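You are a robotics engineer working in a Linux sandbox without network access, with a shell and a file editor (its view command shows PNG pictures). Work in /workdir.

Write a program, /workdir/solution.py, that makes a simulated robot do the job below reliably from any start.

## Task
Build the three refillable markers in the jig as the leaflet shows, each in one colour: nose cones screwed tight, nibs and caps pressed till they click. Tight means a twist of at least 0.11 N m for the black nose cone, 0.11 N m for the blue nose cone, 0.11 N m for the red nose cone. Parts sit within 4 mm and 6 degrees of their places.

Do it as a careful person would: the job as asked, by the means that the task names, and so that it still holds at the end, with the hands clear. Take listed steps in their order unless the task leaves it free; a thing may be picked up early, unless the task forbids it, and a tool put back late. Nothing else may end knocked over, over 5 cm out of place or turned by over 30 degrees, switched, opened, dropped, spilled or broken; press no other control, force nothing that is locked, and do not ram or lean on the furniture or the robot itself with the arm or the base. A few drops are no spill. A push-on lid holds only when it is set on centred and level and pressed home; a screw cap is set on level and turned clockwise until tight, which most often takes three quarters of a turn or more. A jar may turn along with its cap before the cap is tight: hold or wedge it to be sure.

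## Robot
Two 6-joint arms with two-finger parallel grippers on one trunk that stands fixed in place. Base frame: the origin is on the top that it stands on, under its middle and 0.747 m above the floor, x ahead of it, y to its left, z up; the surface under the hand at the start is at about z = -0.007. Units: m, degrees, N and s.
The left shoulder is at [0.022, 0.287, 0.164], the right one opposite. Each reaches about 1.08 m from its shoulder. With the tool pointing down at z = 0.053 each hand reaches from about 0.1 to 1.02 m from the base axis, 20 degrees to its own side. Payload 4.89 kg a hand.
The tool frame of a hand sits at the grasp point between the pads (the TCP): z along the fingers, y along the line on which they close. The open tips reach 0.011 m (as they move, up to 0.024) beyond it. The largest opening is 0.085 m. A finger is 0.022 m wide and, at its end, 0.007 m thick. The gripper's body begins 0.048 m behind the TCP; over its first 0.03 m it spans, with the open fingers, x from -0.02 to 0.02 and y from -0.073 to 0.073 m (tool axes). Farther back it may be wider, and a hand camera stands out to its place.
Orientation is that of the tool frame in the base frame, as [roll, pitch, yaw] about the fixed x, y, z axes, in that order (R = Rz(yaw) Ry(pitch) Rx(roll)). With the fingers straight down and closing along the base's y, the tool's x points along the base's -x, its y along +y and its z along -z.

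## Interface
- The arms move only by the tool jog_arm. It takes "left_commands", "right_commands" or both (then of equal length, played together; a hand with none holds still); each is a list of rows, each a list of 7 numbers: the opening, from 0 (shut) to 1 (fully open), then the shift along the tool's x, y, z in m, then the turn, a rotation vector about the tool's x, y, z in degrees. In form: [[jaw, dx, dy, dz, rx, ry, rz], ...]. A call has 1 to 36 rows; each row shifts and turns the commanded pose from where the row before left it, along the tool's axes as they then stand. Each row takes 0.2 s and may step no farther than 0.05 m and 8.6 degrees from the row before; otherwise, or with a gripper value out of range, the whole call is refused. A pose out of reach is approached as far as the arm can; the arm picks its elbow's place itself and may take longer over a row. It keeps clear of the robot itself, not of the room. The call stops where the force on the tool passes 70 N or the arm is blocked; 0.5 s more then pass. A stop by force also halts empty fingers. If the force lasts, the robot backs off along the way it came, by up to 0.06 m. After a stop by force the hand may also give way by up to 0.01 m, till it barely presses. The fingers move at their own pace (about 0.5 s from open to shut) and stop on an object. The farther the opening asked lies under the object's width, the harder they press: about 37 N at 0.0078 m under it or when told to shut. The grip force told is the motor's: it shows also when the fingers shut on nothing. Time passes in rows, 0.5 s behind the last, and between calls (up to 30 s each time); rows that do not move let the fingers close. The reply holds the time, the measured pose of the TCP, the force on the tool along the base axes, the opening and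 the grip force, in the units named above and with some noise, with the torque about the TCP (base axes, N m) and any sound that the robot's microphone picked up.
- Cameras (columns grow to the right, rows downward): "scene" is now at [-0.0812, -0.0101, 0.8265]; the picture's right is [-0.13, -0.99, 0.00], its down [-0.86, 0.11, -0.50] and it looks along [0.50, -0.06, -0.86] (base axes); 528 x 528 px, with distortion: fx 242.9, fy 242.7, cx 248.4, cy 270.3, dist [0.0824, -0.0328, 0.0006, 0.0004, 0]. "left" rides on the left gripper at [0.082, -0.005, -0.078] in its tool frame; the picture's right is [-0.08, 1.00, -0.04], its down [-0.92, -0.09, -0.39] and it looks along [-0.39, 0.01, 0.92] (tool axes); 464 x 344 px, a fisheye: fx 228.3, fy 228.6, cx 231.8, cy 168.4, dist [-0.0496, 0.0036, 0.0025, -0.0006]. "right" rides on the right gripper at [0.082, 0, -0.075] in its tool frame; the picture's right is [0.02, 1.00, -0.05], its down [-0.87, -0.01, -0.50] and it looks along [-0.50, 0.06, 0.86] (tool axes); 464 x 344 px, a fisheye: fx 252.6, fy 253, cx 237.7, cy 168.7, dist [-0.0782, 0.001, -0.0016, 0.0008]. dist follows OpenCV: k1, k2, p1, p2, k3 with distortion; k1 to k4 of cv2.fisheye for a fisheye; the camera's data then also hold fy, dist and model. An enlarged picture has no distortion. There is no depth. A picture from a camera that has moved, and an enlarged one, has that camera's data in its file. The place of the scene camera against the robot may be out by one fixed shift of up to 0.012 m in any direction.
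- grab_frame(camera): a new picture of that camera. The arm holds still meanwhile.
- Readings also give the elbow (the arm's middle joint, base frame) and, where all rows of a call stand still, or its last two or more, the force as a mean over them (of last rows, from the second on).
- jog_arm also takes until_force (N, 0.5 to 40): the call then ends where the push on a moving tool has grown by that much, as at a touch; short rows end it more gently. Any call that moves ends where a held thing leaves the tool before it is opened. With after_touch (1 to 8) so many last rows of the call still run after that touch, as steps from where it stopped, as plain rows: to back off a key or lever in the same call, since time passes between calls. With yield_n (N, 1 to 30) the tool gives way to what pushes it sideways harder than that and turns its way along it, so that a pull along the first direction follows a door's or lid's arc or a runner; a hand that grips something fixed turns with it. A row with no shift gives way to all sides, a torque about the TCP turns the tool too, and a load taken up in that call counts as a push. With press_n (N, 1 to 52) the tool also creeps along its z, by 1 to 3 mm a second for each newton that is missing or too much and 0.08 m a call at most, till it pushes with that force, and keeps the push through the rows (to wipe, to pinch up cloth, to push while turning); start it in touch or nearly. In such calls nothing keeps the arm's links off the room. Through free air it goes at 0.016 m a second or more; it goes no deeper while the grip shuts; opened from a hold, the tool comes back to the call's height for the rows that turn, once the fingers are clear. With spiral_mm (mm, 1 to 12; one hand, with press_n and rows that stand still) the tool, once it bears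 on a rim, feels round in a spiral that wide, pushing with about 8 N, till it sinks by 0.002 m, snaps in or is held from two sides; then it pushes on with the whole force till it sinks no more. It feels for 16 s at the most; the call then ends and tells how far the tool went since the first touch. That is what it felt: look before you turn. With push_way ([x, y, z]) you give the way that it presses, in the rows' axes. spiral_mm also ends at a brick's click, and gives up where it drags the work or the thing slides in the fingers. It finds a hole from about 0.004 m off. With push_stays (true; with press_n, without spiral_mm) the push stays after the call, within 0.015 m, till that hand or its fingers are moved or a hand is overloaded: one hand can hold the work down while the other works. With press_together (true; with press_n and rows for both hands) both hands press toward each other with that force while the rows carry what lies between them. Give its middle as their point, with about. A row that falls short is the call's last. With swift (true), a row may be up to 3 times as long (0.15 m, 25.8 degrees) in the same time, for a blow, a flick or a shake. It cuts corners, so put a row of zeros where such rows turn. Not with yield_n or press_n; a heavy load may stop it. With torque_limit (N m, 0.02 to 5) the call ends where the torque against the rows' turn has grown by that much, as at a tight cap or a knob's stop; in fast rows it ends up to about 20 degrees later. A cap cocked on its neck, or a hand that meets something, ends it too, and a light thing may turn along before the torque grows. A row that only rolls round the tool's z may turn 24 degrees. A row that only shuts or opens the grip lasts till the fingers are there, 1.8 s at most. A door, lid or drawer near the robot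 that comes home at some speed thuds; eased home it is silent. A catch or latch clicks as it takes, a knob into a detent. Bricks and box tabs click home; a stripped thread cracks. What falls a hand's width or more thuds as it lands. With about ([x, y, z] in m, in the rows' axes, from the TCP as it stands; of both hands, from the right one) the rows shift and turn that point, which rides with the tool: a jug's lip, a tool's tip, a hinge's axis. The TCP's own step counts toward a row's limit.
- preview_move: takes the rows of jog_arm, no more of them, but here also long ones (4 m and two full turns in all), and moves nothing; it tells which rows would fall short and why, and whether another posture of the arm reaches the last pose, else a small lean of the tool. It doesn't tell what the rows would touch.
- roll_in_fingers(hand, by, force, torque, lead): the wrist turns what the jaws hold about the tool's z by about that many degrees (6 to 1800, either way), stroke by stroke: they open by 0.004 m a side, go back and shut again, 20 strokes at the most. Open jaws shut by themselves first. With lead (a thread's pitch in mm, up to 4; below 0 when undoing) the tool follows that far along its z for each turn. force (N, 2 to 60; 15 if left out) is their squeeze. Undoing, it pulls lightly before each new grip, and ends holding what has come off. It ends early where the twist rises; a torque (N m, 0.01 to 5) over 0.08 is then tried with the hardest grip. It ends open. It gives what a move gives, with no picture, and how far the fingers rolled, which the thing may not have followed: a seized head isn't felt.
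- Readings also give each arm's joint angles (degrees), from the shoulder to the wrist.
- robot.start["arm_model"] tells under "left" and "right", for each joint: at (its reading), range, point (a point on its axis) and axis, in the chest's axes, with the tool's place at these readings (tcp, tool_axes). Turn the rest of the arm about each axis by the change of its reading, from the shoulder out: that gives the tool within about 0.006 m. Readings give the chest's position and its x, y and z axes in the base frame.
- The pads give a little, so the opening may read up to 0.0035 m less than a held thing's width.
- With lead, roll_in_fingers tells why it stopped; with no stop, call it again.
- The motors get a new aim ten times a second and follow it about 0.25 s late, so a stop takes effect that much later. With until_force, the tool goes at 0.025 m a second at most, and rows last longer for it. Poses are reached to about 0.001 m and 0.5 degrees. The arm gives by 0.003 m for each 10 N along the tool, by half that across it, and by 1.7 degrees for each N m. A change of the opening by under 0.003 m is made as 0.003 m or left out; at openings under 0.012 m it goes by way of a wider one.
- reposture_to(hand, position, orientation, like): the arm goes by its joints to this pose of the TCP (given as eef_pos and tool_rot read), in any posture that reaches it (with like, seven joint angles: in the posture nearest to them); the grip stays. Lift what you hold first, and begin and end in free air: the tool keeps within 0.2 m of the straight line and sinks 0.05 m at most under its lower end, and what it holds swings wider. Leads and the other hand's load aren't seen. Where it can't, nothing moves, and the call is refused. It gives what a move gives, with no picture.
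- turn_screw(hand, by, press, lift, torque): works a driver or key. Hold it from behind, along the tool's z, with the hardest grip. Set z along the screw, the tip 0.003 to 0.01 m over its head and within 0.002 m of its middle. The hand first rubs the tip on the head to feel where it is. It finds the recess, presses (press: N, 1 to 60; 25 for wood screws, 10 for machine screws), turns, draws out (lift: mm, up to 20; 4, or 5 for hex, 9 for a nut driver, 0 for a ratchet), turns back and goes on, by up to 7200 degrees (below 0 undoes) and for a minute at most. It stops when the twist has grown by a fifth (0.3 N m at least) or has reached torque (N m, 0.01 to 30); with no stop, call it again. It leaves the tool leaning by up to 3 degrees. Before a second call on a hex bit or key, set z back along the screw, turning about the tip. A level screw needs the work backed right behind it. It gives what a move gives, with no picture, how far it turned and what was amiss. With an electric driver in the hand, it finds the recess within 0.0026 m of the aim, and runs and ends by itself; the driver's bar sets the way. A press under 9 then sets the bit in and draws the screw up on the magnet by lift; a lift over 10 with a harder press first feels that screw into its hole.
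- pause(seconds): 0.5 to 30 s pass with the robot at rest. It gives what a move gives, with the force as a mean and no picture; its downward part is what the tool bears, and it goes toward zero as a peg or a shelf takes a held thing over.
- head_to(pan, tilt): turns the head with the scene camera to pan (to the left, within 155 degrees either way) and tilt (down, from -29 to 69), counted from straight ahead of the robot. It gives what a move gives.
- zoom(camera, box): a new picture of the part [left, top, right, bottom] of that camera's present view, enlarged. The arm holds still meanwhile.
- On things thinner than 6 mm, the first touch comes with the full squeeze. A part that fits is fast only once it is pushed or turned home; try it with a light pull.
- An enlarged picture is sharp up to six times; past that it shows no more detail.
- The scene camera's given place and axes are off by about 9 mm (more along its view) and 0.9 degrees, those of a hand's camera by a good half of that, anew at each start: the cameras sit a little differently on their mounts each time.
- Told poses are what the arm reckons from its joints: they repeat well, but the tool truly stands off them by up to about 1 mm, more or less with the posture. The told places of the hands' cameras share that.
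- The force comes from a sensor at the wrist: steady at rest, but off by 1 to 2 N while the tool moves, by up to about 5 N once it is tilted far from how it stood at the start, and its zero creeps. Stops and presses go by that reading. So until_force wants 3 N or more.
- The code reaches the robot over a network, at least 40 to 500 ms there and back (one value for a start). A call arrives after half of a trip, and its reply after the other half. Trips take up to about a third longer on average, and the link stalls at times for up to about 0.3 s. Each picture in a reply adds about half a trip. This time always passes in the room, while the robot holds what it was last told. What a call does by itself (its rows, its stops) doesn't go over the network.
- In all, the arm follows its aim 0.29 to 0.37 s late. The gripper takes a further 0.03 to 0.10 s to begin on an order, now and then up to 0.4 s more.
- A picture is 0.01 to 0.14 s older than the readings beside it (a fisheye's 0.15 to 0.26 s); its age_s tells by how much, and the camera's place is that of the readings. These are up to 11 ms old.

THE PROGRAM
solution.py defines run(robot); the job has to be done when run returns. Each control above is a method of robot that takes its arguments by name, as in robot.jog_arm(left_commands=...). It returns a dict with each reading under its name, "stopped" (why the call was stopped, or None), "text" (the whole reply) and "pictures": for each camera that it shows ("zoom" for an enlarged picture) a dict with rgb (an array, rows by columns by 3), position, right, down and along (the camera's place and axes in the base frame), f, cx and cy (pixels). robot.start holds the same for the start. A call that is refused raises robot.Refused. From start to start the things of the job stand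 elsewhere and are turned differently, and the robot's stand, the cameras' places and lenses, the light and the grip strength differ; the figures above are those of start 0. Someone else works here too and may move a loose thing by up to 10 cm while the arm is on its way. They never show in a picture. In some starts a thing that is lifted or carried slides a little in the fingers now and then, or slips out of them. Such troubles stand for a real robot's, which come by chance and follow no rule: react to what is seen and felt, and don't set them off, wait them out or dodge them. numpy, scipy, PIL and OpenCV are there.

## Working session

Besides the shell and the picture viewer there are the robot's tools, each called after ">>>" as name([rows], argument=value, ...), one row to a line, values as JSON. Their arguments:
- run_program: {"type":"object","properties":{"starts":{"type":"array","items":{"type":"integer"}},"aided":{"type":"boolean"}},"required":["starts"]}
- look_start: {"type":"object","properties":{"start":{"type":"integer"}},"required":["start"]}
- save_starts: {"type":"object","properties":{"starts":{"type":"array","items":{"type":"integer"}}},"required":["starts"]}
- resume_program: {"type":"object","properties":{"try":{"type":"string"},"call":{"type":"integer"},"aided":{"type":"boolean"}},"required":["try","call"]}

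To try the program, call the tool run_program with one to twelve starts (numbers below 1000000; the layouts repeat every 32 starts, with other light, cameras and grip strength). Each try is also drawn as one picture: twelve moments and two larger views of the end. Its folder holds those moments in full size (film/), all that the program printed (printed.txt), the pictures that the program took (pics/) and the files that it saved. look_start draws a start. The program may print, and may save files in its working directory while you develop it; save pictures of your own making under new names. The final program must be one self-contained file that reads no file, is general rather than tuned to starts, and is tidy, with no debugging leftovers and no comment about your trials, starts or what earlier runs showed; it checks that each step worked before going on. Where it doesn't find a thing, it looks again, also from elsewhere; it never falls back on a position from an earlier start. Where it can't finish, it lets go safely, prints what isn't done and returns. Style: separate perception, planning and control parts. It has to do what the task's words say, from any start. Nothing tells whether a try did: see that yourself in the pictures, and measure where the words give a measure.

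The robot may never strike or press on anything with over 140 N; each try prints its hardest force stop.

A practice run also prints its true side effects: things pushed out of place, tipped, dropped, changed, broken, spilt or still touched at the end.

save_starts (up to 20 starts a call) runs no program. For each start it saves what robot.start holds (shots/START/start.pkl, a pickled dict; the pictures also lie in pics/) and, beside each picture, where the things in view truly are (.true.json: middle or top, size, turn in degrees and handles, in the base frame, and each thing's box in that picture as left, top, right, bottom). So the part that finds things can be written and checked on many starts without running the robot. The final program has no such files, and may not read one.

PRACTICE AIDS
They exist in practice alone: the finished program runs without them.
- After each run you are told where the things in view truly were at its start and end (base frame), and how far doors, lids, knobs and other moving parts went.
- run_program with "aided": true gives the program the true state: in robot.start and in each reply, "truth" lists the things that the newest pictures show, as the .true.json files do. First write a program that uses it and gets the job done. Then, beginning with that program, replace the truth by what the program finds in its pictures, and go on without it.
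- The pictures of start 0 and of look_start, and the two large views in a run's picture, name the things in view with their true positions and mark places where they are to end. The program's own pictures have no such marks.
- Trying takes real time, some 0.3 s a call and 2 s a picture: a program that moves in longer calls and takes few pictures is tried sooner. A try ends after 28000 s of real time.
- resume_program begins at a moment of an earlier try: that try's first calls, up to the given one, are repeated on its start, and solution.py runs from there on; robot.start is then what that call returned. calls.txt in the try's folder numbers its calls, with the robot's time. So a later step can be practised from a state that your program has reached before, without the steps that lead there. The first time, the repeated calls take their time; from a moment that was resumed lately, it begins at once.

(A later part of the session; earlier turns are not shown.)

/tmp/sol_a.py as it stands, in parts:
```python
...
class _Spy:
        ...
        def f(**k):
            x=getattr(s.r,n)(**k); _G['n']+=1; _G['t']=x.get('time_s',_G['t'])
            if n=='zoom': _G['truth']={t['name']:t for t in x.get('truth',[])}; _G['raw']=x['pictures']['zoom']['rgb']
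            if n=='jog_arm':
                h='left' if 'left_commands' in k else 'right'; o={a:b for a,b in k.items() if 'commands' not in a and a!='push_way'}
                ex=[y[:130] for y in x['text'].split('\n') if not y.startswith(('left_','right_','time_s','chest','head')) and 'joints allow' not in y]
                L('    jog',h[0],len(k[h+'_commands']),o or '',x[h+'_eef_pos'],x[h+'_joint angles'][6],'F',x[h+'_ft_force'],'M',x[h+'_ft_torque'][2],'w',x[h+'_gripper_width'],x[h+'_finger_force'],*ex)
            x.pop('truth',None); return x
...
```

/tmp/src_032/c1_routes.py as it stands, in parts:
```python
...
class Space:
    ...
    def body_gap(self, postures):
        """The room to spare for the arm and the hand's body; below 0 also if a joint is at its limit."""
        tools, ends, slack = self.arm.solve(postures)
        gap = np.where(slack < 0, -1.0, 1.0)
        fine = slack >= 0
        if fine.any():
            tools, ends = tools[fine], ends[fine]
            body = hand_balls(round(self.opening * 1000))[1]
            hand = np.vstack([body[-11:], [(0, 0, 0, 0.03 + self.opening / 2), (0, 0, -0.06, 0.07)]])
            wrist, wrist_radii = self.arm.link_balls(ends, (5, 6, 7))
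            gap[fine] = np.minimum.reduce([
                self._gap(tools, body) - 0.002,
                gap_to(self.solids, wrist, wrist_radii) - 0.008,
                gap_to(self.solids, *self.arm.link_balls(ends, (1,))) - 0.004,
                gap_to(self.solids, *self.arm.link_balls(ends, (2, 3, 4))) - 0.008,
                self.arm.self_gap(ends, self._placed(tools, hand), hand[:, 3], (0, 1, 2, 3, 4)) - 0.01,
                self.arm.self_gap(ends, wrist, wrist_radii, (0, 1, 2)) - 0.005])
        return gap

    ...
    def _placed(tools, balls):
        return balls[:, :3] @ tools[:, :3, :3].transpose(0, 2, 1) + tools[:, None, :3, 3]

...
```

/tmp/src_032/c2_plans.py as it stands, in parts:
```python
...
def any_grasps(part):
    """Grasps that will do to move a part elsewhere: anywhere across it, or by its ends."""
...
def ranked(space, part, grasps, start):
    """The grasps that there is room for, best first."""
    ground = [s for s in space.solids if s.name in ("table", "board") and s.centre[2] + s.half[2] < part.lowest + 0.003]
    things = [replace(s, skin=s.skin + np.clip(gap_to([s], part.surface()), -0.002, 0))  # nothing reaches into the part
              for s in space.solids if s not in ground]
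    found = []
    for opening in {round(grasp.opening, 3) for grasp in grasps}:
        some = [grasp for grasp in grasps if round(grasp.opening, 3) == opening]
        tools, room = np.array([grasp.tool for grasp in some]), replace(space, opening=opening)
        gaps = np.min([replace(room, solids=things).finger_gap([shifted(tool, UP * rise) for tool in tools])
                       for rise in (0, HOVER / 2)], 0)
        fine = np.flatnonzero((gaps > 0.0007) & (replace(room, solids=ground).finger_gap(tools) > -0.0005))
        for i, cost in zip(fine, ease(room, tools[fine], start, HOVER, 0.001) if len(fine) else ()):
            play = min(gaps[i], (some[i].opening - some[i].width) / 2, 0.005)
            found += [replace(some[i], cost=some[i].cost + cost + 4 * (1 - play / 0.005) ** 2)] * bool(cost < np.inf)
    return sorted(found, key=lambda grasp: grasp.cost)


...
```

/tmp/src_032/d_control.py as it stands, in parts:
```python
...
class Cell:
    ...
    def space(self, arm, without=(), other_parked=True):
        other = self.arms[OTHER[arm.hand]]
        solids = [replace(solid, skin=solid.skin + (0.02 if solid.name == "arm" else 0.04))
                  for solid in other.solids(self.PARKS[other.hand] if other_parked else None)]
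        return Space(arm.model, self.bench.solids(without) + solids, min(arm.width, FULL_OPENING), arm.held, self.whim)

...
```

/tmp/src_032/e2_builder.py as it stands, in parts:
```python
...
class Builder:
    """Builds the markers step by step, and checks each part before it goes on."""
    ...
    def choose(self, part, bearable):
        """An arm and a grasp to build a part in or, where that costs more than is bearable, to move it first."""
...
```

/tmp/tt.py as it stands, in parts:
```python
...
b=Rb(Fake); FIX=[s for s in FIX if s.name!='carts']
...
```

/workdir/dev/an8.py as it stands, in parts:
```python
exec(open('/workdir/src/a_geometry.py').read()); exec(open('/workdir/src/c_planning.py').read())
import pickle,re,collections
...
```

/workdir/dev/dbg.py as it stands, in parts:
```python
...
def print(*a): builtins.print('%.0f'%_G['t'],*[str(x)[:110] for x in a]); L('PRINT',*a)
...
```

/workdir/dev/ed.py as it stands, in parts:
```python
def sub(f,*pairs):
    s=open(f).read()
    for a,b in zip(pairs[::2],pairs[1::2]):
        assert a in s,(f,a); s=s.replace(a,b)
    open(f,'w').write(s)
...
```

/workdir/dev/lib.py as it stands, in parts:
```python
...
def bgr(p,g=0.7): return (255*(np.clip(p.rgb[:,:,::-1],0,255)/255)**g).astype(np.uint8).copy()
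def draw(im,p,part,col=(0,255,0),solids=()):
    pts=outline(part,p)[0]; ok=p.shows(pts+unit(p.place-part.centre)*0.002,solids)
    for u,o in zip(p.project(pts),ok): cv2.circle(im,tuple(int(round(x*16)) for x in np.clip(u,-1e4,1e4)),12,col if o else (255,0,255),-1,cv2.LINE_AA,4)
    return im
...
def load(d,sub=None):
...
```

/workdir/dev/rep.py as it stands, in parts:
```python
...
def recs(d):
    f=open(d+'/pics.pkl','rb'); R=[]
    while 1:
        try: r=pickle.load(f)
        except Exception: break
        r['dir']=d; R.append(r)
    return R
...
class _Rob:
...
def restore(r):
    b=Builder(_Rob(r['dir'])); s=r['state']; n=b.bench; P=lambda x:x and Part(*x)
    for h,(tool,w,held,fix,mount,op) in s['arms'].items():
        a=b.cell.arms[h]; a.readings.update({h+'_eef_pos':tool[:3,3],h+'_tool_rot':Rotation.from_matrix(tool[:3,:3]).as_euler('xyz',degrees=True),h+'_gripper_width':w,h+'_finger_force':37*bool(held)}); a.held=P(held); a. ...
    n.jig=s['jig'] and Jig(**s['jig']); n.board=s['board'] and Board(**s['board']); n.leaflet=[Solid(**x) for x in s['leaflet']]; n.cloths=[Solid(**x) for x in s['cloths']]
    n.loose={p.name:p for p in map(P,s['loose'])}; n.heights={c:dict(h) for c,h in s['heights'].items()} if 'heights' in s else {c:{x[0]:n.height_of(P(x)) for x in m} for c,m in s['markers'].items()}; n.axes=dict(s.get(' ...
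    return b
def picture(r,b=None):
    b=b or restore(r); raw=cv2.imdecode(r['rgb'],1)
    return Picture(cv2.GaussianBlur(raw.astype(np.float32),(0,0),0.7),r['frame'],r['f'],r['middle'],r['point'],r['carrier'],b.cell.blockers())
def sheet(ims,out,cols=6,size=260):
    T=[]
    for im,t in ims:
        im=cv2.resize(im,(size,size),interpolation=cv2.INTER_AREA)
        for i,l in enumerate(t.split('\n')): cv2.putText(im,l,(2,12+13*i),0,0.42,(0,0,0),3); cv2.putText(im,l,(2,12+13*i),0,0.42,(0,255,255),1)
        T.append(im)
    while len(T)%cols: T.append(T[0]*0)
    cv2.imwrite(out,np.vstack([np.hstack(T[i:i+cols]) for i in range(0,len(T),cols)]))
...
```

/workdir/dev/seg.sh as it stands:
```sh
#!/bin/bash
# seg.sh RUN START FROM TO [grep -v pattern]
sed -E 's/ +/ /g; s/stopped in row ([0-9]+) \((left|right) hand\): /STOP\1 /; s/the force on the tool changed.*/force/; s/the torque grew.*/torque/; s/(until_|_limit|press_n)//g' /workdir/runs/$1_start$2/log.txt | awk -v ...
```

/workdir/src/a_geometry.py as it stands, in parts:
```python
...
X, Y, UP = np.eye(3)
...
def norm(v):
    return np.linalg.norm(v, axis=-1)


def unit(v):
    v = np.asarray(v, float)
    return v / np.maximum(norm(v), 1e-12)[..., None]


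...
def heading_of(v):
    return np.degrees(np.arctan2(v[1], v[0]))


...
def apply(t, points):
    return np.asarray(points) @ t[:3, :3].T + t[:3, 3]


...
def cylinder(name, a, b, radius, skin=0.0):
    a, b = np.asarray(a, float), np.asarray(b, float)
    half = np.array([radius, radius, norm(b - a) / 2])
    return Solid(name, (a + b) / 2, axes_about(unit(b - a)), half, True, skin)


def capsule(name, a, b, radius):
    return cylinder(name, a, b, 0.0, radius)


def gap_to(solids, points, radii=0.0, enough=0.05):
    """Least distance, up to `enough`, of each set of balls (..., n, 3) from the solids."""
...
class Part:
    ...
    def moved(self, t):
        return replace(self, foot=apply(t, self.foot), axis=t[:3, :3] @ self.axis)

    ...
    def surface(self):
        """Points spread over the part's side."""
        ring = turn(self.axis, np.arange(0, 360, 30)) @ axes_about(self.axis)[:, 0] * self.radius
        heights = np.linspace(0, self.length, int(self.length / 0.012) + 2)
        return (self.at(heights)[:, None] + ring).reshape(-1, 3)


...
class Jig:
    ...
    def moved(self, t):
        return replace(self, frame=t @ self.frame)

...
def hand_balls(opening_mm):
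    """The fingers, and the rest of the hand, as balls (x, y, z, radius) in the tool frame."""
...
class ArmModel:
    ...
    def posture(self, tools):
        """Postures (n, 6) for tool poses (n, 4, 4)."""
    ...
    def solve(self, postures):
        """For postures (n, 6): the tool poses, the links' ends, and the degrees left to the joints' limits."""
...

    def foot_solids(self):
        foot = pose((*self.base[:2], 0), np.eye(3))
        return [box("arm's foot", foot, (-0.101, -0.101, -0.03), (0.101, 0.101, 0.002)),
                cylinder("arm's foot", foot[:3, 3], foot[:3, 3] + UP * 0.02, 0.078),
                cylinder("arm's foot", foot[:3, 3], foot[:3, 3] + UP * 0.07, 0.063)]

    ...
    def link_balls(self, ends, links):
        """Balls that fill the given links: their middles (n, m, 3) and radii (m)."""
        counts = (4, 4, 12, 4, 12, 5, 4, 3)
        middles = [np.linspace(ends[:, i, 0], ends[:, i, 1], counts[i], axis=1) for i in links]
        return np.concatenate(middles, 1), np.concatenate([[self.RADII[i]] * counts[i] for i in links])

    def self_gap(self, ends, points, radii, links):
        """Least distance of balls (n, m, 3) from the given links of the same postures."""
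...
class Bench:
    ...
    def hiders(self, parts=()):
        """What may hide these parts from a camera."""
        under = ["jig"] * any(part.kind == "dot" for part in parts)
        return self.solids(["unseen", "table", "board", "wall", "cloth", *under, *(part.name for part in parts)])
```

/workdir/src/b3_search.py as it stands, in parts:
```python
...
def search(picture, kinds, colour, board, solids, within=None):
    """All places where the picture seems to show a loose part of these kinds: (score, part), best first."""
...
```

```bash
cd /workdir && cat > /tmp/t32.py <<'E'
exec(open('/workdir/dev/rep.py').read())
import re
d='/workdir/runs/034_start10'; b=Builder(_Rob(d)); O=pickle.load(open(d+'/prev.pkl','rb'))
rows=[]
for hand,P,rep in O:
    a=b.cell.arms[hand].model; m=re.search(r'\(row (\d+): ([^;]*); short by ([\d.]+) m and ([\d.]+)',rep['text'])
    k=int(m[1])-1 if m else -1
    v=P[k,:2]-a.base[:2]
    if norm(v)<0.15: rows.append((P[k,2],round(heading_of(v)*(1 if hand=='right' else -1)),round(norm(v),3),v.round(3).tolist(),P[k,3:].round().tolist(),m and (m[3],m[4])))
for r in sorted(rows): print(*r)
E
export OMP_NUM_THREADS=1; timeout 300 python /tmp/t32.py; grep -n "out of reach" runs/032_start10/log.txt | sed -E 's/ +/ /g' | cut -c1-260 | head -8; grep -n "^ *[0-9.]* #[0-9]* *> add nib black" runs/031_start10/log.txt
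```

```text
0.02 -30 0.124 [0.108, -0.061] [59.0, -4.0, 64.0] ('0.003', '3.0')
0.02 -28 0.108 [0.095, -0.051] [68.0, -33.0, -9.0] None
0.02 -28 0.112 [0.099, -0.052] [59.0, -12.0, 66.0] ('0.006', '3.0')
0.02 -20 0.104 [0.098, -0.035] [49.0, -28.0, 159.0] ('0.005', '1.0')
0.02 -12 0.1 [0.098, -0.02] [52.0, -14.0, -153.0] ('0.006', '3.0')
0.02 -4 0.12 [0.12, -0.009] [34.0, -30.0, -97.0] ('0.006', '0.0')
0.02 -1 0.112 [0.112, -0.002] [60.0, -19.0, -14.0] ('0.005', '2.0')
0.02 0 0.104 [0.104, -0.0] [42.0, -13.0, -159.0] ('0.007', '4.0')
0.02 0 0.112 [0.112, -0.001] [53.0, -21.0, 49.0] ('0.003', '1.0')
0.02 1 0.116 [0.116, 0.001] [68.0, -40.0, 125.0] ('0.005', '0.0')
0.02 11 0.1 [0.098, 0.02] [66.0, -15.0, -130.0] ('0.003', '2.0')
0.02 15 0.116 [0.112, 0.03] [65.0, -14.0, -77.0] ('0.003', '1.0')
0.02 18 0.1 [0.095, 0.031] [43.0, -20.0, -131.0] ('0.004', '1.0')
0.02 36 0.128 [0.103, -0.075] [61.0, 27.0, 44.0] None
0.02 37 0.124 [0.099, 0.075] [34.0, -16.0, -23.0] ('0.004', '1.0')
0.02 53 0.14 [0.084, 0.112] [41.0, 0.0, 135.0] ('0.006', '7.0')
0.02 54 0.12 [0.07, 0.097] [33.0, -23.0, 92.0] ('0.006', '1.0')
0.02 67 0.12 [0.046, -0.111] [56.0, 26.0, -117.0] ('0.006', '1.0')
0.06 -28 0.128 [0.113, -0.061] [39.0, -10.0, -103.0] ('0.004', '2.0')
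0.06 -25 0.124 [0.112, -0.052] [68.0, -3.0, 132.0] ('0.005', '7.0')
0.06 -15 0.144 [0.139, 0.038] [33.0, 6.0, -54.0] ('0.004', '2.0')
0.06 -12 0.14 [0.137, -0.029] [63.0, 0.0, -17.0] ('0.003', '3.0')
0.06 -11 0.12 [0.118, -0.024] [45.0, -35.0, 147.0] ('0.005', '0.0')
0.06 -11 0.128 [0.126, -0.025] [33.0, -34.0, -97.0] ('0.005', '0.0')
0.06 -1 0.124 [0.124, -0.003] [43.0, -21.0, -145.0] ('0.005', '1.0')
0.06 0 0.128 [0.128, 0.0] [34.0, 26.0, 112.0] ('0.005', '0.0')
0.06 11 0.116 [0.114, 0.023] [43.0, -13.0, -114.0] ('0.004', '2.0')
0.06 11 0.12 [0.118, 0.024] [49.0, -26.0, 98.0] ('0.007', '1.0')
0.06 15 0.12 [0.116, 0.031] [33.0, -27.0, 67.0] ('0.006', '1.0')
0.06 16 0.112 [0.108, 0.031] [60.0, -10.0, -86.0] ('0.004', '2.0')
0.06 20 0.116 [0.109, 0.041] [55.0, -25.0, -52.0] ('0.005', '1.0')
0.06 22 0.144 [0.133, -0.055] [12.0, 28.0, -2.0] ('0.004', '0.0')
0.06 24 0.128 [0.117, 0.051] [22.0, -14.0, -76.0] ('0.003', '1.0')
0.06 25 0.116 [0.105, 0.049] [57.0, -15.0, 143.0] ('0.007', '3.0')
0.06 29 0.12 [0.105, 0.059] [52.0, -32.0, 74.0] ('0.005', '0.0')
0.06 32 0.12 [0.102, 0.063] [45.0, -47.0, -14.0] ('0.006', '1.0')
0.06 37 0.108 [0.086, 0.065] [63.0, -45.0, 118.0] ('0.006', '1.0')
0.06 38 0.124 [0.097, -0.077] [54.0, 35.0, -164.0] ('0.004', '0.0')
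0.06 40 0.136 [0.105, 0.087] [36.0, -48.0, -147.0] ('0.005', '1.0')
0.06 41 0.124 [0.093, 0.082] [41.0, -24.0, -43.0] ('0.006', '1.0')
0.06 43 0.128 [0.093, -0.088] [37.0, 18.0, -44.0] ('0.004', '1.0')
0.06 44 0.12 [0.087, 0.083] [35.0, -21.0, 3.0] ('0.006', '1.0')
0.06 44 0.128 [0.092, -0.089] [64.0, 19.0, 51.0] ('0.004', '1.0')
0.06 44 0.128 [0.092, 0.089] [54.0, -26.0, -62.0] ('0.005', '1.0')
0.06 44 0.128 [0.092, 0.089] [70.0, -22.0, 95.0] ('0.005', '1.0')
0.06 47 0.128 [0.087, -0.094] [32.0, 9.0, -139.0] ('0.003', '2.0')
0.06 48 0.128 [0.085, -0.095] [52.0, 34.0, 6.0] ('0.004', '0.0')
0.06 48 0.148 [0.099, 0.11] [66.0, 3.0, 157.0] ('0.004', '7.0')
0.06 52 0.12 [0.074, 0.095] [29.0, -31.0, -14.0] ('0.005', '0.0')
0.06 56 0.128 [0.071, 0.106] [69.0, -19.0, -16.0] ('0.006', '1.0')
0.06 58 0.136 [0.073, -0.115] [65.0, 35.0, -131.0] None
0.06 65 0.12 [0.051, 0.109] [26.0, -23.0, -158.0] ('0.005', '1.0')
0.06 67 0.128 [0.05, 0.118] [66.0, -22.0, 75.0] ('0.004', '1.0')
0.06 68 0.124 [0.046, 0.115] [32.0, -12.0, 41.0] ('0.006', '2.0')
0.12 -27 0.104 [0.093, 0.047] [24.0, 43.0, -166.0] ('0.007', '1.0')
0.12 -26 0.104 [0.094, -0.045] [41.0, -15.0, -11.0] ('0.005', '2.0')
0.12 -24 0.104 [0.095, -0.043] [43.0, -29.0, 125.0] ('0.004', '0.0')
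0.12 -11 0.092 [0.09, 0.018] [69.0, 49.0, 65.0] ('0.006', '2.0')
0.12 -10 0.128 [0.126, -0.023] [40.0, -49.0, -25.0] ('0.005', '1.0')
0.12 -8 0.092 [0.091, -0.012] [66.0, -37.0, 135.0] ('0.007', '0.0')
0.12 -4 0.088 [0.088, 0.006] [61.0, 45.0, 18.0] ('0.006', '2.0')
0.12 6 0.124 [0.123, 0.013] [46.0, -11.0, -99.0] ('0.005', '2.0')
0.12 10 0.124 [0.122, -0.023] [26.0, 13.0, -103.0] ('0.003', '1.0')
0.12 13 0.104 [0.101, 0.023] [54.0, -24.0, -14.0] ('0.004', '1.0')
0.12 13 0.104 [0.101, 0.024] [57.0, -32.0, -126.0] ('0.005', '0.0')
0.12 13 0.132 [0.129, 0.029] [11.0, -37.0, 93.0] ('0.004', '0.0')
0.12 15 0.108 [0.104, 0.028] [67.0, -16.0, -108.0] ('0.005', '2.0')
0.12 18 0.104 [0.099, 0.033] [63.0, -29.0, -105.0] ('0.005', '1.0')
0.12 18 0.116 [0.11, 0.036] [25.0, -38.0, 14.0] ('0.004', '0.0')
0.12 20 0.116 [0.109, 0.04] [69.0, -12.0, -26.0] ('0.006', '3.0')
0.12 24 0.092 [0.084, -0.037] [55.0, 44.0, 30.0] ('0.006', '2.0')
0.12 32 0.104 [0.088, -0.056] [56.0, 28.0, -29.0] ('0.006', '1.0')
0.12 36 0.128 [0.104, 0.075] [24.0, -8.0, 152.0] ('0.007', '4.0')
0.12 38 0.144 [0.113, 0.089] [2.0, -20.0, 60.0] ('0.004', '1.0')
0.12 39 0.128 [0.1, 0.08] [20.0, -47.0, -136.0] ('0.004', '1.0')
0.12 44 0.104 [0.075, 0.072] [38.0, -47.0, 106.0] ('0.006', '1.0')
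0.12 61 0.112 [0.054, -0.098] [26.0, 14.0, -124.0] ('0.006', '3.0')
0.12 62 0.128 [0.061, 0.113] [18.0, -31.0, -48.0] ('0.004', '0.0')
0.12 64 0.104 [0.045, 0.094] [51.0, -25.0, 91.0] ('0.006', '1.0')
0.12 64 0.104 [0.046, 0.093] [33.0, -26.0, -43.0] ('0.004', '1.0')
0.12 64 0.112 [0.048, -0.101] [62.0, 13.0, 77.0] ('0.003', '1.0')
0.2 -30 0.092 [0.08, 0.045] [43.0, 42.0, -157.0] ('0.007', '1.0')
0.2 -28 0.112 [0.098, -0.053] [57.0, -15.0, -106.0] ('0.007', '3.0')
0.2 -26 0.088 [0.079, 0.039] [43.0, 45.0, -125.0] None
0.2 -24 0.1 [0.091, -0.041] [63.0, -35.0, -119.0] ('0.007', '0.0')
0.2 -24 0.112 [0.102, -0.046] [-7.0, -26.0, -52.0] ('0.003', '0.0')
0.2 -21 0.104 [0.097, -0.038] [31.0, -28.0, 133.0] ('0.004', '0.0')
0.2 -15 0.112 [0.108, -0.029] [-3.0, -27.0, -108.0] ('0.005', '1.0')
0.2 -14 0.108 [0.105, -0.026] [-4.0, -22.0, 60.0] ('0.004', '1.0')
0.2 -12 0.112 [0.109, -0.024] [0.0, -32.0, -87.0] ('0.004', '0.0')
0.2 -9 0.116 [0.115, 0.018] [34.0, 17.0, -130.0] ('0.003', '1.0')
0.2 -8 0.116 [0.115, -0.017] [51.0, -13.0, 61.0] ('0.005', '2.0')
0.2 -5 0.104 [0.104, -0.008] [24.0, -29.0, 42.0] ('0.004', '0.0')
0.2 -4 0.124 [0.124, -0.009] [-17.0, -42.0, 145.0] ('0.004', '0.0')
0.2 -4 0.132 [0.132, -0.01] [6.0, -14.0, -66.0] ('0.004', '1.0')
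0.2 -2 0.104 [0.104, -0.004] [21.0, -26.0, 142.0] ('0.004', '1.0')
0.2 -2 0.108 [0.108, 0.004] [55.0, 27.0, 15.0] ('0.004', '0.0')
0.2 5 0.116 [0.116, 0.011] [-21.0, -28.0, 142.0] ('0.005', '0.0')
0.2 6 0.108 [0.107, 0.012] [-10.0, -22.0, 146.0] ('0.006', '1.0')
0.2 9 0.14 [0.138, -0.022] [58.0, 7.0, -51.0] ('0.007', '3.0')
0.2 13 0.136 [0.132, 0.031] [-21.0, -32.0, 97.0] ('0.007', '0.0')
0.2 29 0.124 [0.109, 0.06] [3.0, -44.0, -19.0] ('0.006', '1.0')
0.2 31 0.092 [0.079, 0.047] [35.0, -39.0, 113.0] ('0.003', '0.0')
0.2 41 0.112 [0.085, 0.073] [53.0, -15.0, -158.0] ('0.007', '3.0')
0.2 44 0.14 [0.101, -0.097] [31.0, 8.0, 2.0] ('0.004', '2.0')
0.2 48 0.116 [0.077, -0.086] [-12.0, 29.0, 125.0] ('0.004', '0.0')
0.2 51 0.112 [0.07, -0.087] [20.0, 17.0, 97.0] ('0.007', '2.0')
0.2 51 0.128 [0.081, 0.099] [-10.0, -12.0, -159.0] ('0.006', '2.0')
0.2 54 0.108 [0.063, 0.088] [-8.0, -22.0, -34.0] ('0.004', '1.0')
0.2 54 0.112 [0.065, 0.091] [67.0, -14.0, -123.0] ('0.006', '2.0')
0.2 58 0.108 [0.058, 0.091] [36.0, -25.0, 47.0] ('0.006', '1.0')
0.2 62 0.104 [0.049, 0.092] [17.0, -48.0, 109.0] None
0.2 62 0.116 [0.055, 0.102] [11.0, -14.0, 30.0] ('0.005', '2.0')
0.2 65 0.132 [0.056, 0.119] [3.0, -10.0, -151.0] ('0.004', '1.0')
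0.2 68 0.108 [0.04, 0.1] [12.0, -20.0, -138.0] ('0.006', '2.0')
0.2 69 0.1 [0.037, 0.093] [31.0, -36.0, 15.0] ('0.004', '0.0')
0.2 69 0.116 [0.041, 0.108] [40.0, -13.0, 114.0] ('0.006', '3.0')
942:1297.0 #596 jog r 15 [0.1859, -0.4529, 0.0703] 147.4 F [0.0, 0.0, -0.3] M 0.0 w 0.022 0.0 right hand out of reach, approached as far as the arm can: row 13 (row 13: the arm would meet the robot's body; short by 0.004 m a
948:1298.0 #598 jog r 2 [0.1859, -0.453, 0.0704] 147.4 F [-0.1, 0.2, -0.8] M 0.0 w 0.022 0.1 right hand out of reach, approached as far as the arm can: row 1 (row 1: the arm would meet the robot's body; short by 0.01 m and 
949:1299.0 #599 jog r 2 [0.1858, -0.4529, 0.0704] 147.4 F [0.0, 0.4, -0.2] M 0.02 w 0.022 0.0 right hand out of reach, approached as far as the arm can: row 1 (row 1: the arm would meet the robot's body; short by 0.01 m and 
950:1299.9 #600 jog r 2 [0.1858, -0.4529, 0.0704] 147.4 F [0.1, 0.4, -0.3] M 0.03 w 0.022 0.1 right hand out of reach, approached as far as the arm can: row 1 (row 1: the arm would meet the robot's body; short by 0.01 m and 
952:1304.0 #602 jog r 4 [0.1847, -0.4528, 0.0704] 147.2 F [-0.1, 0.6, -0.8] M 0.04 w 0.022 0.1 right hand out of reach, approached as far as the arm can: row 1 (row 1: the arm would meet the robot's body; short by 0.008 m and
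1000:1366.0 #624 jog r 10 [0.1849, -0.4526, 0.0677] 149.4 F [-0.9, 0.1, -0.3] M -0.01 w 0.022 0.0 right hand out of reach, approached as far as the arm can: row 8 (row 8: the arm would meet the robot's body; short by 0.003 m and
1006:1367.2 #626 jog r 2 [0.1849, -0.4527, 0.0677] 149.5 F [-0.8, 0.2, -0.1] M 0.02 w 0.022 0.1 right hand out of reach, approached as far as the arm can: row 1 (row 1: the arm would meet the robot's body; short by 0.008 m and
1007:1368.2 #627 jog r 2 [0.1849, -0.4527, 0.0677] 149.5 F [-0.7, 0.0, -0.7] M -0.02 w 0.022 0.1 right hand out of reach, approached as far as the arm can: row 1 (row 1: the arm would meet the robot's body; short by 0.008 m and
852:1087.5 #527  > add nib black
865:1098.4 #531  > add nib black
911:1142.6 #551  > add nib black
925:1164.0 #556  > add nib black
938:1174.7 #560  > add nib black
984:1221.0 #580  > add nib black
998:1245.1 #585  > add nib black
```

```bash
cd /workdir && cat > /tmp/t33.py <<'E'
exec(open('/workdir/dev/rep.py').read())
import re
d='/workdir/runs/034_start10'; b=Builder(_Rob(d)); O=pickle.load(open(d+'/prev.pkl','rb'))
F=[];I=[]
for hand,P,rep in O:
    a=b.cell.arms[hand].model; m=re.search(r'\(row (\d+): ([^;]*); short by ([\d.]+) m and ([\d.]+)',rep['text'])
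    if not m or int(m[1])<9: continue
    p=P[int(m[1])-1].copy(); v=p[:2]-a.base[:2]; p[:2]+=unit(v)*float(m[3])
    if norm(v)<0.135 and p[2]<0.1:
        T=a.solve(p)[0]; f=hand_balls(20)[0]; F.append(apply(T[0],f[:,:3])-np.r_[a.base[:2],0]); I.append((p[2],round(heading_of(v)),hand[0]))
F=np.array(F); z=np.array([i[0] for i in I])
for c in (0.04,0.05,0.06,0.07):
    g=(norm(F-[0,0,c])-f[:,3]).min(1); print(c,np.percentile(g[z<0.03],[10,50,75,100]),np.percentile(g[z>0.03],[10,50,75,100]))
g=(norm(F-[0,0,0.05])-f[:,3]).min(1); print(sorted((i[1],i[2],float(i[0]),int(x*1000)) for i,x in zip(I,g)))
E
export OMP_NUM_THREADS=1; timeout 300 python /tmp/t33.py; cat /tmp/t20.py; cat /tmp/t14.py
```

```text
0.04 [0.0815 0.0889 0.0983 0.112 ] [0.0949 0.1023 0.1045 0.1092]
0.05 [0.0847 0.0921 0.1004 0.1157] [0.0934 0.1018 0.1033 0.1084]
0.06 [0.0889 0.097  0.1027 0.1199] [0.093  0.1017 0.103  0.1091]
0.07 [0.094  0.1025 0.105  0.1222] [0.0937 0.1024 0.1045 0.1106]
[(-67, 'l', 0.02, 97), (-48, 'l', 0.06, 102), (-47, 'l', 0.06, 101), (-44, 'l', 0.06, 103), (-43, 'l', 0.06, 104), (-38, 'l', 0.06, 99), (-30, 'r', 0.02, 115), (-28, 'r', 0.02, 95), (-28, 'r', 0.06, 104), (-25, 'r', 0.06, 101), (-20, 'r', 0.02, 89), (-12, 'r', 0.02, 86), (-11, 'r', 0.06, 102), (-11, 'r', 0.06, 102), (-4, 'r', 0.02, 100), (-1, 'r', 0.02, 90), (-1, 'r', 0.06, 100), (0, 'l', 0.06, 102), (0, 'r', 0.02, 89), (0, 'r', 0.02, 92), (1, 'r', 0.02, 103), (11, 'r', 0.02, 83), (11, 'r', 0.06, 93), (11, 'r', 0.06, 95), (15, 'r', 0.02, 91), (15, 'r', 0.06, 95), (16, 'r', 0.06, 88), (18, 'r', 0.02, 81), (20, 'r', 0.06, 91), (24, 'r', 0.06, 100), (25, 'r', 0.06, 93), (29, 'r', 0.06, 94), (32, 'r', 0.06, 101), (37, 'r', 0.02, 103), (37, 'r', 0.06, 96), (41, 'r', 0.06, 99), (44, 'r', 0.06, 101), (44, 'r', 0.06, 102), (44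, 'r', 0.06, 105), (52, 'r', 0.06, 104), (54, 'r', 0.02, 99), (56, 'r', 0.06, 107), (65, 'r', 0.06, 100), (67, 'r', 0.06, 104), (68, 'r', 0.06, 108)]
exec(open('/workdir/dev/rep.py').read())
s=1
R=recs('/workdir/runs/031_start%d'%s); r=[r for r in R if r['tag']=='add' and r['state']['job'][0]=='nib'][0]; b=restore(r); part=[p for p in b.bench.loose.values() if p.kind=='nib'][0]; B=b.bench.board
b.bench.loose={}; b.bench.cloths=[]; a=b.cell.arms['right']
for lim in (158,161):
 a.model.range[2,1]=lim
 for kind in sys.argv[1:]:
  part=replace(part,kind=kind)
  for d in (0.11,0.125,0.14,0.16):
    row=[]
    for hd in range(0,180,15):
        c=a.model.base+direction(-10)*d; q=part.placed(np.r_[c[:2],0.003+part.radius],direction(hd)); sp=b.cell.space(a); sp.solids=[x for x in sp.solids if x.name!='board']
        K=ranked(sp,q,any_grasps(q),a.posture); row.append('%d:%s'%(hd,'%.0f'%K[0].cost if K else '--'))
    print(lim,kind,d,*row)
exec(open('/workdir/dev/rep.py').read())
for s in (1,10,19):
    R=recs('/workdir/runs/031_start%d'%s); rr=[r for r in R if r['tag']=='add' and r['state']['job']==('nib','black')]; r=rr[-1]; b=restore(r); part=b.bench.loose['black nib']
    for h,a in b.cell.arms.items():
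        t=time.time(); sp=b.cell.space(a,[part.name]); G=any_grasps(part); t1=time.time(); K=ranked(sp,part,G,a.posture)
        print(s,h,len(G),'ranked',len(K),round(t1-t,2),round(time.time()-t1,2))
        for g in K[:3]: q=part.moved(np.linalg.inv(g.tool)); print('   ',round(g.cost,1),g.width,g.opening,q.foot,q.top,a.model.posture(g.tool)[0,3:],a.model.solve(a.model.posture(g.tool))[2])
    t=time.time(); a,g=b.choose(part,3.5); print(a and a.hand,g and g.cost,time.time()-t,[x['call'] for x in rr])
```

```bash
cd /workdir && python - <<'E'
exec(open('dev/ed.py').read())
sub('src/a_geometry.py','''    def foot_solids(self):
        foot =''','''    def foot_solids(self):
        """The arm's foot, and the guard around it that the robot lets no hand into."""
        foot =''',
'''                cylinder("arm's foot", foot[:3, 3], foot[:3, 3] + UP * 0.07, 0.063)]''','''                cylinder("arm's foot", foot[:3, 3], foot[:3, 3] + UP * 0.07, 0.063),
                capsule("guard", foot[:3, 3] + UP * 0.06, foot[:3, 3] + UP * 0.061, 0.107)]''',
'''["unseen", "table", "board", "wall", "cloth", *under,''','''["unseen", "guard", "table", "board", "wall", "cloth", *under,''')
sub('src/c1_routes.py','''            wrist, wrist_radii = self.arm.link_balls(ends, (5, 6, 7))
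''','''            wrist, wrist_radii = self.arm.link_balls(ends, (5, 6, 7))
            things = [solid for solid in self.solids if solid.name != "guard"]
''','''gap_to(self.solids, *self.arm.link_balls(ends, (1,)))''','''gap_to(things, *self.arm.link_balls(ends, (1,)))''',
'''gap_to(self.solids, *self.arm.link_balls(ends, (2, 3, 4)))''','''gap_to(things, *self.arm.link_balls(ends, (2, 3, 4)))''',
'''hand[:, 3], (0, 1, 2, 3, 4)) - 0.01,
''','''hand[:, 3], (0, 3, 4)) - 0.01,
                self.arm.self_gap(ends, self._placed(tools, hand), hand[:, 3], (1, 2)) - 0.016,
''')
sub('src/c2_plans.py','''    things = [replace(s, skin=s.skin + np.clip(gap_to([s], part.surface()), -0.002, 0))  # nothing reaches into the part
              for s in space.solids if s not in ground]''','''    things = [replace(s, skin=s.skin + np.clip(gap_to([s], part.surface()), -0.002, 0))  # nothing reaches into the part
              for s in space.solids if s not in ground]''')
E
cat > /tmp/t34.py <<'E'
exec(open('/workdir/dev/rep.py').read())
R=recs('/workdir/runs/032_start10'); rr=[r for r in R if r['tag']=='confirm' and r['state']['job']==('nib','black')]; r=rr[0]; b=restore(r); part=b.bench.loose['black nib']; print(part)
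for h,a in b.cell.arms.items():
    t=time.time(); sp=b.cell.space(a,[part.name]); G=any_grasps(part); K=ranked(sp,part,G,a.posture)
    print(h,len(G),'ranked',len(K))
    for g in K[:6]: q=part.moved(np.linalg.inv(g.tool)); print('   ',round(g.cost,1),g.width,g.opening,q.foot,q.top,a.model.posture(g.tool)[0],a.model.solve(a.model.posture(g.tool))[2])
t=time.time(); a,g=b.choose(part,3.5); print(a and a.hand,g and (g.cost,a.model.posture(g.tool),g.lay_at is None),time.time()-t,[x['call'] for x in rr])
ims=[]
for r in rr[:3]:
    for x in R[R.index(r)-2:R.index(r)+1]:
        if 'rgb' in x: p=picture(x); ims.append((draw(bgr(p),p,restore(r).bench.loose['black nib'],solids=b.bench.hiders([part])),x['tag']))
sheet(ims,'v/a.png',3,400)
E
sed -i 's/R.index(r)/[id(y) for y in R].index(id(r))/g' /tmp/t34.py
export OMP_NUM_THREADS=1; timeout 300 python /tmp/t34.py; sed -i 's/for lim in (158,161)/for lim in (158,)/' /tmp/t20.py; timeout 250 python /tmp/t20.py nib cap
```

```text
Part(kind='nib', colour='black', scale=np.float64(0.9874505889123131), foot=array([ 0.1612, -0.4497,  0.0087]), axis=array([ 0.9987, -0.05  ,  0.0034]))
left 1618 ranked 0
right 1618 ranked 9
    4.6 0.009874505889123131 0.02187450588912313 [-0.0125 -0.      0.0356] [ 0.015  -0.      0.0163] [   0.1917   -0.4512    0.0308   29.764   -18.9336 -150.43  ] [4.4408]
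    5.0 0.009874505889123131 0.01687450588912313 [-0.0125 -0.      0.0356] [ 0.015  -0.      0.0163] [   0.1917   -0.4512    0.0308   29.764   -18.9336 -150.43  ] [4.4408]
    5.4 0.009874505889123131 0.01687450588912313 [0.0068 0.     0.0361] [-0.017  -0.      0.0124] [  0.1914  -0.4512   0.0296  40.4817 -21.1197  22.887 ] [9.2429]
    5.4 0.009874505889123131 0.02187450588912313 [0.0068 0.     0.0361] [-0.017  -0.      0.0124] [  0.1914  -0.4512   0.0296  40.4817 -21.1197  22.887 ] [9.2429]
    5.5 0.009874505889123131 0.02187450588912313 [0.0098 0.     0.0391] [-0.014  -0.      0.0153] [  0.1956  -0.4514   0.0296  40.6114 -20.8302  22.5247] [9.8869]
    5.9 0.009874505889123131 0.01687450588912313 [0.0098 0.     0.0391] [-0.014  -0.      0.0153] [  0.1956  -0.4514   0.0296  40.6114 -20.8302  22.5247] [9.8869]
right (np.float64(6.700460824297133), array([[   0.1917,   -0.4512,    0.0308,   29.764 ,  -18.9336, -150.43  ]]), False) 1.4394145011901855 [590, 597, 625, 644, 672]
158 nib 0.11 0:-- 15:-- 30:-- 45:-- 60:-- 75:-- 90:-- 105:-- 120:-- 135:-- 150:-- 165:--
158 nib 0.125 0:4 15:5 30:6 45:7 60:5 75:5 90:5 105:6 120:-- 135:5 150:4 165:4
158 nib 0.14 0:3 15:3 30:3 45:4 60:4 75:4 90:4 105:4 120:5 135:4 150:3 165:3
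158 nib 0.16 0:2 15:2 30:3 45:3 60:3 75:3 90:3 105:3 120:3 135:3 150:3 165:3
158 cap 0.11 0:4 15:-- 30:-- 45:-- 60:-- 75:-- 90:-- 105:-- 120:-- 135:-- 150:6 165:5
158 cap 0.125 0:3 15:4 30:4 45:5 60:4 75:4 90:4 105:4 120:9 135:6 150:4 165:4
158 cap 0.14 0:3 15:3 30:3 45:3 60:3 75:3 90:3 105:3 120:4 135:4 150:3 165:3
158 cap 0.16 0:2 15:2 30:2 45:3 60:3 75:3 90:3 105:3 120:3 135:3 150:3 165:3
```

View /workdir/v/a.png

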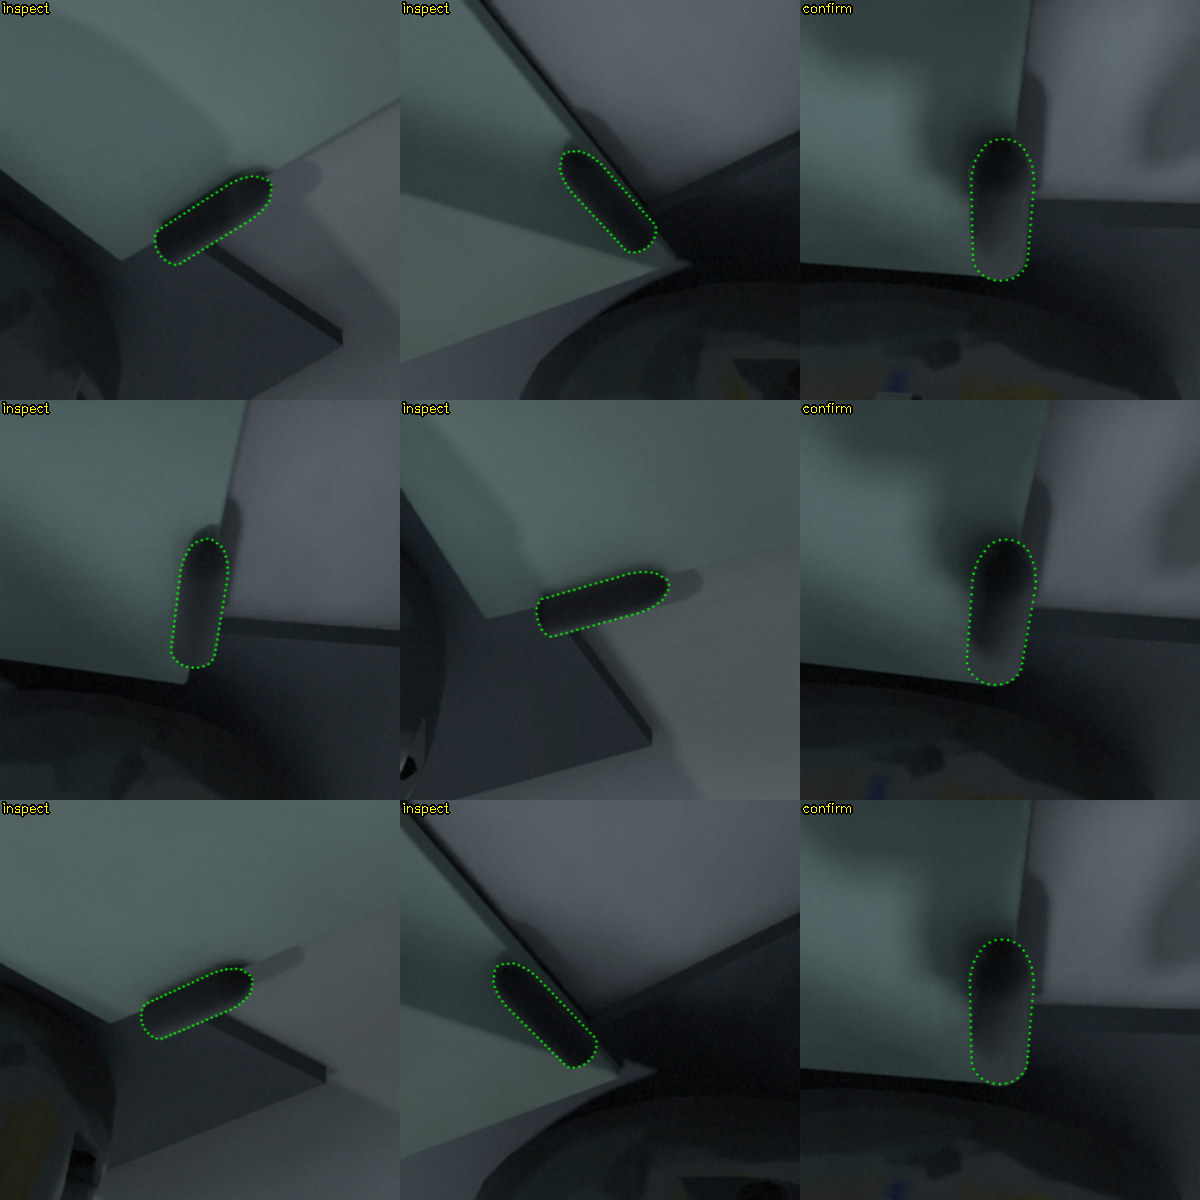

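```bash
cd /workdir && W=190 dev/seg.sh 032 15 92 160 'pic |> inspect|> confirm|< confirm' | head -90
```

```text
 #92 jog l 12 [.3474 .0006 .1721] -119.7 F [-1.2 1.2 -.9] M .13 w .0848 .0
 #93 fit_outlines .96 n112 [-.3 .6 .2] <black mouth [ .3211 -.02 .102 ] ax[. . 1.] >
 #93 < see_marker True
 #93 > add barrel black
 #94 jog l 13 [.1754 .2379 .0959] -62.8 F [.1 -.2 -.3] M .02 w .0848 .0
 #95 locate [.8086 <black barrel [.1775 .2681 .0178] ax[.99 .14 . ] err[ .5 .1 -1.2] tilt90>]
 #96 jog l 27 [.1666 .2587 .1026] 79.8 F [.4 .0 -.8] M .02 w .0848 .1
 #97 locate [.6361 <black barrel [.1775 .2688 .0179] ax[.99 .14 .01] err[ .5 .8 -1.1] tilt90>]
 #97 < inspect [<black barrel [.1775 .2688 .0179] ax[.99 .14 .01] err[ .5 .8 -1.1] tilt90> [pic36 pic37]]
 #97 > reach left <G c4.1 m6.0 w25 > <black barrel [.1775 .2688 .0179] ax[.99 .14 .01] err[ .5 .8 -1.1] tilt90> [pic36 pic37]
 #98 jog l 12 [.1948 .2675 .0717] 21.6 F [-.5 1.5 -.7] M .11 w .0375 .1
 #99 fit_outlines .73 n326 [-.3 -.4 -.3] <black barrel [.1772 .2684 .0176] ax[.99 .14 .01] err[ .2 .4 -1.4] tilt90>
 #99 fit_outlines .88 n112 [-. . -.] <black barrel [.1772 .2684 .0176] ax[.99 .14 .01] err[ .2 .4 -1.4] tilt90>
 #100 jog l 2 [.1946 .2663 .0677] 22.1 F [-.7 1.4 -.5] M .11 w .0375 .0
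 #101 jog l 2 [.1947 .2664 .0665] 21.7 F [-.5 1.0 -.3] M .08 w .0375 .1
 #102 jog l 12 {force: 4} [.1945 .267 .0366] 21.6 F [-.1 .8 -.4] M .07 w .0375 .2
 #102 < reach <G c4.1 m6.0 w25 >
 #102 > lift left <G c4.1 m6.0 w25 > <black barrel [.1772 .2684 .0176] ax[.99 .14 .01] err[ .2 .4 -1.4] tilt90>
 #103 jog l 2 [.1943 .2666 .0368] 21.2 F [-1.2 -1.3 -.3] M -.13 w .0339 31.6
 #104 jog l 2 [.1943 .2665 .0368] 21.8 F [-.2 1.1 -.9] M .09 w .0375 .0
 #105 jog l 4 [.1937 .2666 .0715] 21.8 F [-1.1 1.5 -1.0] M .08 w .0375 .1
 #105 ! lift Trouble(the fingers did not get it)
 #105 ! add Trouble(the fingers did not get it)
 #105 PRINT black barrel: the fingers did not get it
 #105 > add barrel black
 #106 jog l 12 [.1659 .2604 .1019] 80.4 F [1.1 -.6 -.8] M .07 w .0851 .1
 #107 locate [.5096 <black barrel [.1776 .269 .0176] ax[.99 .13 .01] err[ .6 1. -1.4] tilt90>]
 #108 jog l 14 [.1847 .2554 .101] 148.8 F [-.1 1.0 -.3] M .03 w .0851 .0
 #109 locate [.6687 <black barrel [.1767 .269 .0179] ax[.99 .13 .01] err[-.3 1. -1.1] tilt90>]
 #109 < inspect [<black barrel [.1767 .269 .0179] ax[.99 .13 .01] err[-.3 1. -1.1] tilt90> [pic39 pic40]]
 #109 > reach left <G c5.2 m3.5 w25 > <black barrel [.1767 .269 .0179] ax[.99 .13 .01] err[-.3 1. -1.1] tilt90> [pic39 pic40]
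 #110 jog l 19 [.1934 .2679 .0714] 21.3 F [-.6 .4 -.8] M .04 w .0319 .0
 #111 fit_outlines .72 n313 [ .3 -.1 -.5] <black barrel [.1771 .2685 .0176] ax[.99 .14 .01] err[ .1 .5 -1.4] tilt90>
 #111 fit_outlines .89 n100 [. .1 . ] <black barrel [.1771 .2685 .0176] ax[.99 .14 .01] err[ .1 .5 -1.4] tilt90>
 #112 jog l 2 [.1944 .2668 .0661] 21.5 F [-.1 1.2 -.8] M .1 w .0319 .1
 #113 jog l 12 {force: 4} [.1932 .2664 .0441] 21.8 F [-1.0 1.0 -.6] M .06 w .0319 .1 STOP12 force
 #114 jog l 4 [.1931 .2664 .0793] 21.9 F [-.1 .8 -1.2] M .07 w .0319 .0
 #114 ! reach Trouble(the fingers met something on their way down)
 #114 ! add Trouble(the fingers met something on their way down)
 #114 PRINT black barrel: the fingers met something on their way down
 #114 > survey
 #114 > jig_is_in_place
 #115 jog l 36 [.2704 -.0149 .1588] -147.6 F [.3 -.4 -.3] M .0 w .0851 .0
 #116 jog l 3 [.2711 -.017 .1596] -149.0 F [.1 -.8 -.2] M .02 w .0851 .1
 #117 < jig_is_in_place True
 #117 > look_over [ .3533 -.142 -.0011] [right]
 #118 jog l 36 [.2727 .5972 .3905] -67.3 F [-.6 -.8 .1] M .0 w .0851 .1
 #119 jog l 14 [.2404 .7801 .3998] -33.1 F [-.2 -.7 -.1] M .0 w .0851 .0
 #120 jog r 19 [.347 -.1866 .3597] -72.1 F [.0 -.3 .8] M -.02 w .0851 .1
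 #122 < look_over [pic43 pic44]
 #122 > look_over [ .386 -.3699 -.0011] [right]
 #123 jog r 10 [.3796 -.4144 .3598] -113.8 F [-.1 .1 .3] M -.02 w .0851 .0
 #125 < look_over [pic45 pic46]
 #125 > look_over [ .3233 .0668 -.0011] [left]
 #126 jog r 18 [.3602 -.4701 .5] -15.9 F [.1 -.3 .0] M .0 w .0851 .1
 #127 jog l 35 [.3212 .0983 .3566] -58.2 F [-.5 .0 -.6] M .0 w .0851 .1
 #129 < look_over [pic47 pic48]
 #129 > look_over [ .2961 .2567 -.0011] [left]
 #130 jog l 28 [.2954 .2249 .3565] 103.1 F [.0 -.5 -.4] M -.01 w .0851 .1
 #132 < look_over [pic49 pic50]
 #132 best_set black barrel 1.12 [.179 .269 .018] black cartridge 1.08 [.328 .227 .055]
 #132 best_set blue cartridge 1.18 [.337 .166 .055]
 #132 best_set red cartridge 1.14 [.318 .289 .055]
 #132 best_set black nib .96 [ .458 .036 -.005] black cone .81 [ .435 -.216 .013] black cap .81 [ .408 -.143 .012]
 #132 best_set blue cap .99 [ .44 -.092 .012] blue nib .99 [ .44 -.346 .004] blue cone .83 [ .266 -.288 .013]
 #132 best_set red nib .99 [ .242 -.238 .004] red cap .96 [ .389 -.265 .012] red cone .88 [ .253 -.157 .013]
 #132 > add barrel black
 #133 jog l 12 [.1684 .2607 .1016] 80.1 F [.9 -.7 -.1] M .06 w .0851 .0
 #134 locate [.509 <black barrel [.1774 .2687 .018 ] ax[.99 .13 . ] err[ .4 .7 -1. ] tilt90>]
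 #135 jog l 14 [.1836 .2558 .1012] 148.7 F [-.4 1.2 -.5] M .03 w .0851 .2
 #136 locate [.6712 <black barrel [.1768 .2689 .018 ] ax[.99 .13 .01] err[-.2 .9 -1. ] tilt90>]
 #136 < inspect [<black barrel [.1768 .2689 .018 ] ax[.99 .13 .01] err[-.2 .9 -1. ] tilt90> [pic51 pic52]]
 #136 > reach left <G c5.4 m6.0 w25 > <black barrel [.1768 .2689 .018 ] ax[.99 .13 .01] err[-.2 .9 -1. ] tilt90> [pic51 pic52]
 #137 jog l 19 [.1946 .2668 .0731] 21.7 F [-1.2 1.1 -.5] M .08 w .0375 .1
 #138 fit_outlines .73 n329 [ .1 -. -.6] <black barrel [.1769 .2685 .0177] ax[.99 .14 .01] err[-.1 .5 -1.3] tilt90>
 #138 fit_outlines .89 n112 [. .1 . ] <black barrel [.1769 .2685 .0177] ax[.99 .14 .01] err[-.1 .5 -1.3] tilt90>
 #139 jog l 2 [.1948 .2669 .0668] 21.3 F [-.4 .9 .0] M .08 w .0375 .0
 #140 jog l 12 {force: 4} [.1942 .2672 .0367] 21.3 F [-.4 .8 -.3] M .08 w .0375 .0
 #140 < reach <G c5.4 m6.0 w25 >
 #140 > lift left <G c5.4 m6.0 w25 > <black barrel [.1769 .2685 .0177] ax[.99 .14 .01] err[-.1 .5 -1.3] tilt90>
 #141 jog l 2 [.1941 .267 .0369] 20.9 F [-.8 -.3 .2] M -.12 w .0339 31.5
 #142 jog l 2 [.1941 .2669 .0369] 21.5 F [-.1 1.0 -.2] M .09 w .0372 .1
 #143 jog l 4 [.1936 .2671 .072] 21.5 F [-.6 1.1 -1.0] M .08 w .0372 .0
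 #143 ! lift Trouble(the fingers did not get it)
 #143 ! add Trouble(the fingers did not get it)
 #143 PRINT black barrel: the fingers did not get it
 #143 > add barrel black
 #144 jog l 13 [.1896 .2485 .1448] -33.8 F [.2 .1 -.7] M .0 w .0848 .0
 #145 locate [.8246 <black barrel [.1776 .2677 .0176] ax[.99 .14 .01] err[ .6 -.3 -1.4] tilt90>]
 #146 jog l 30 [.2155 .2356 .1367] 164.1 F [-.3 .7 -.6] M .02 w .0848 .0
```

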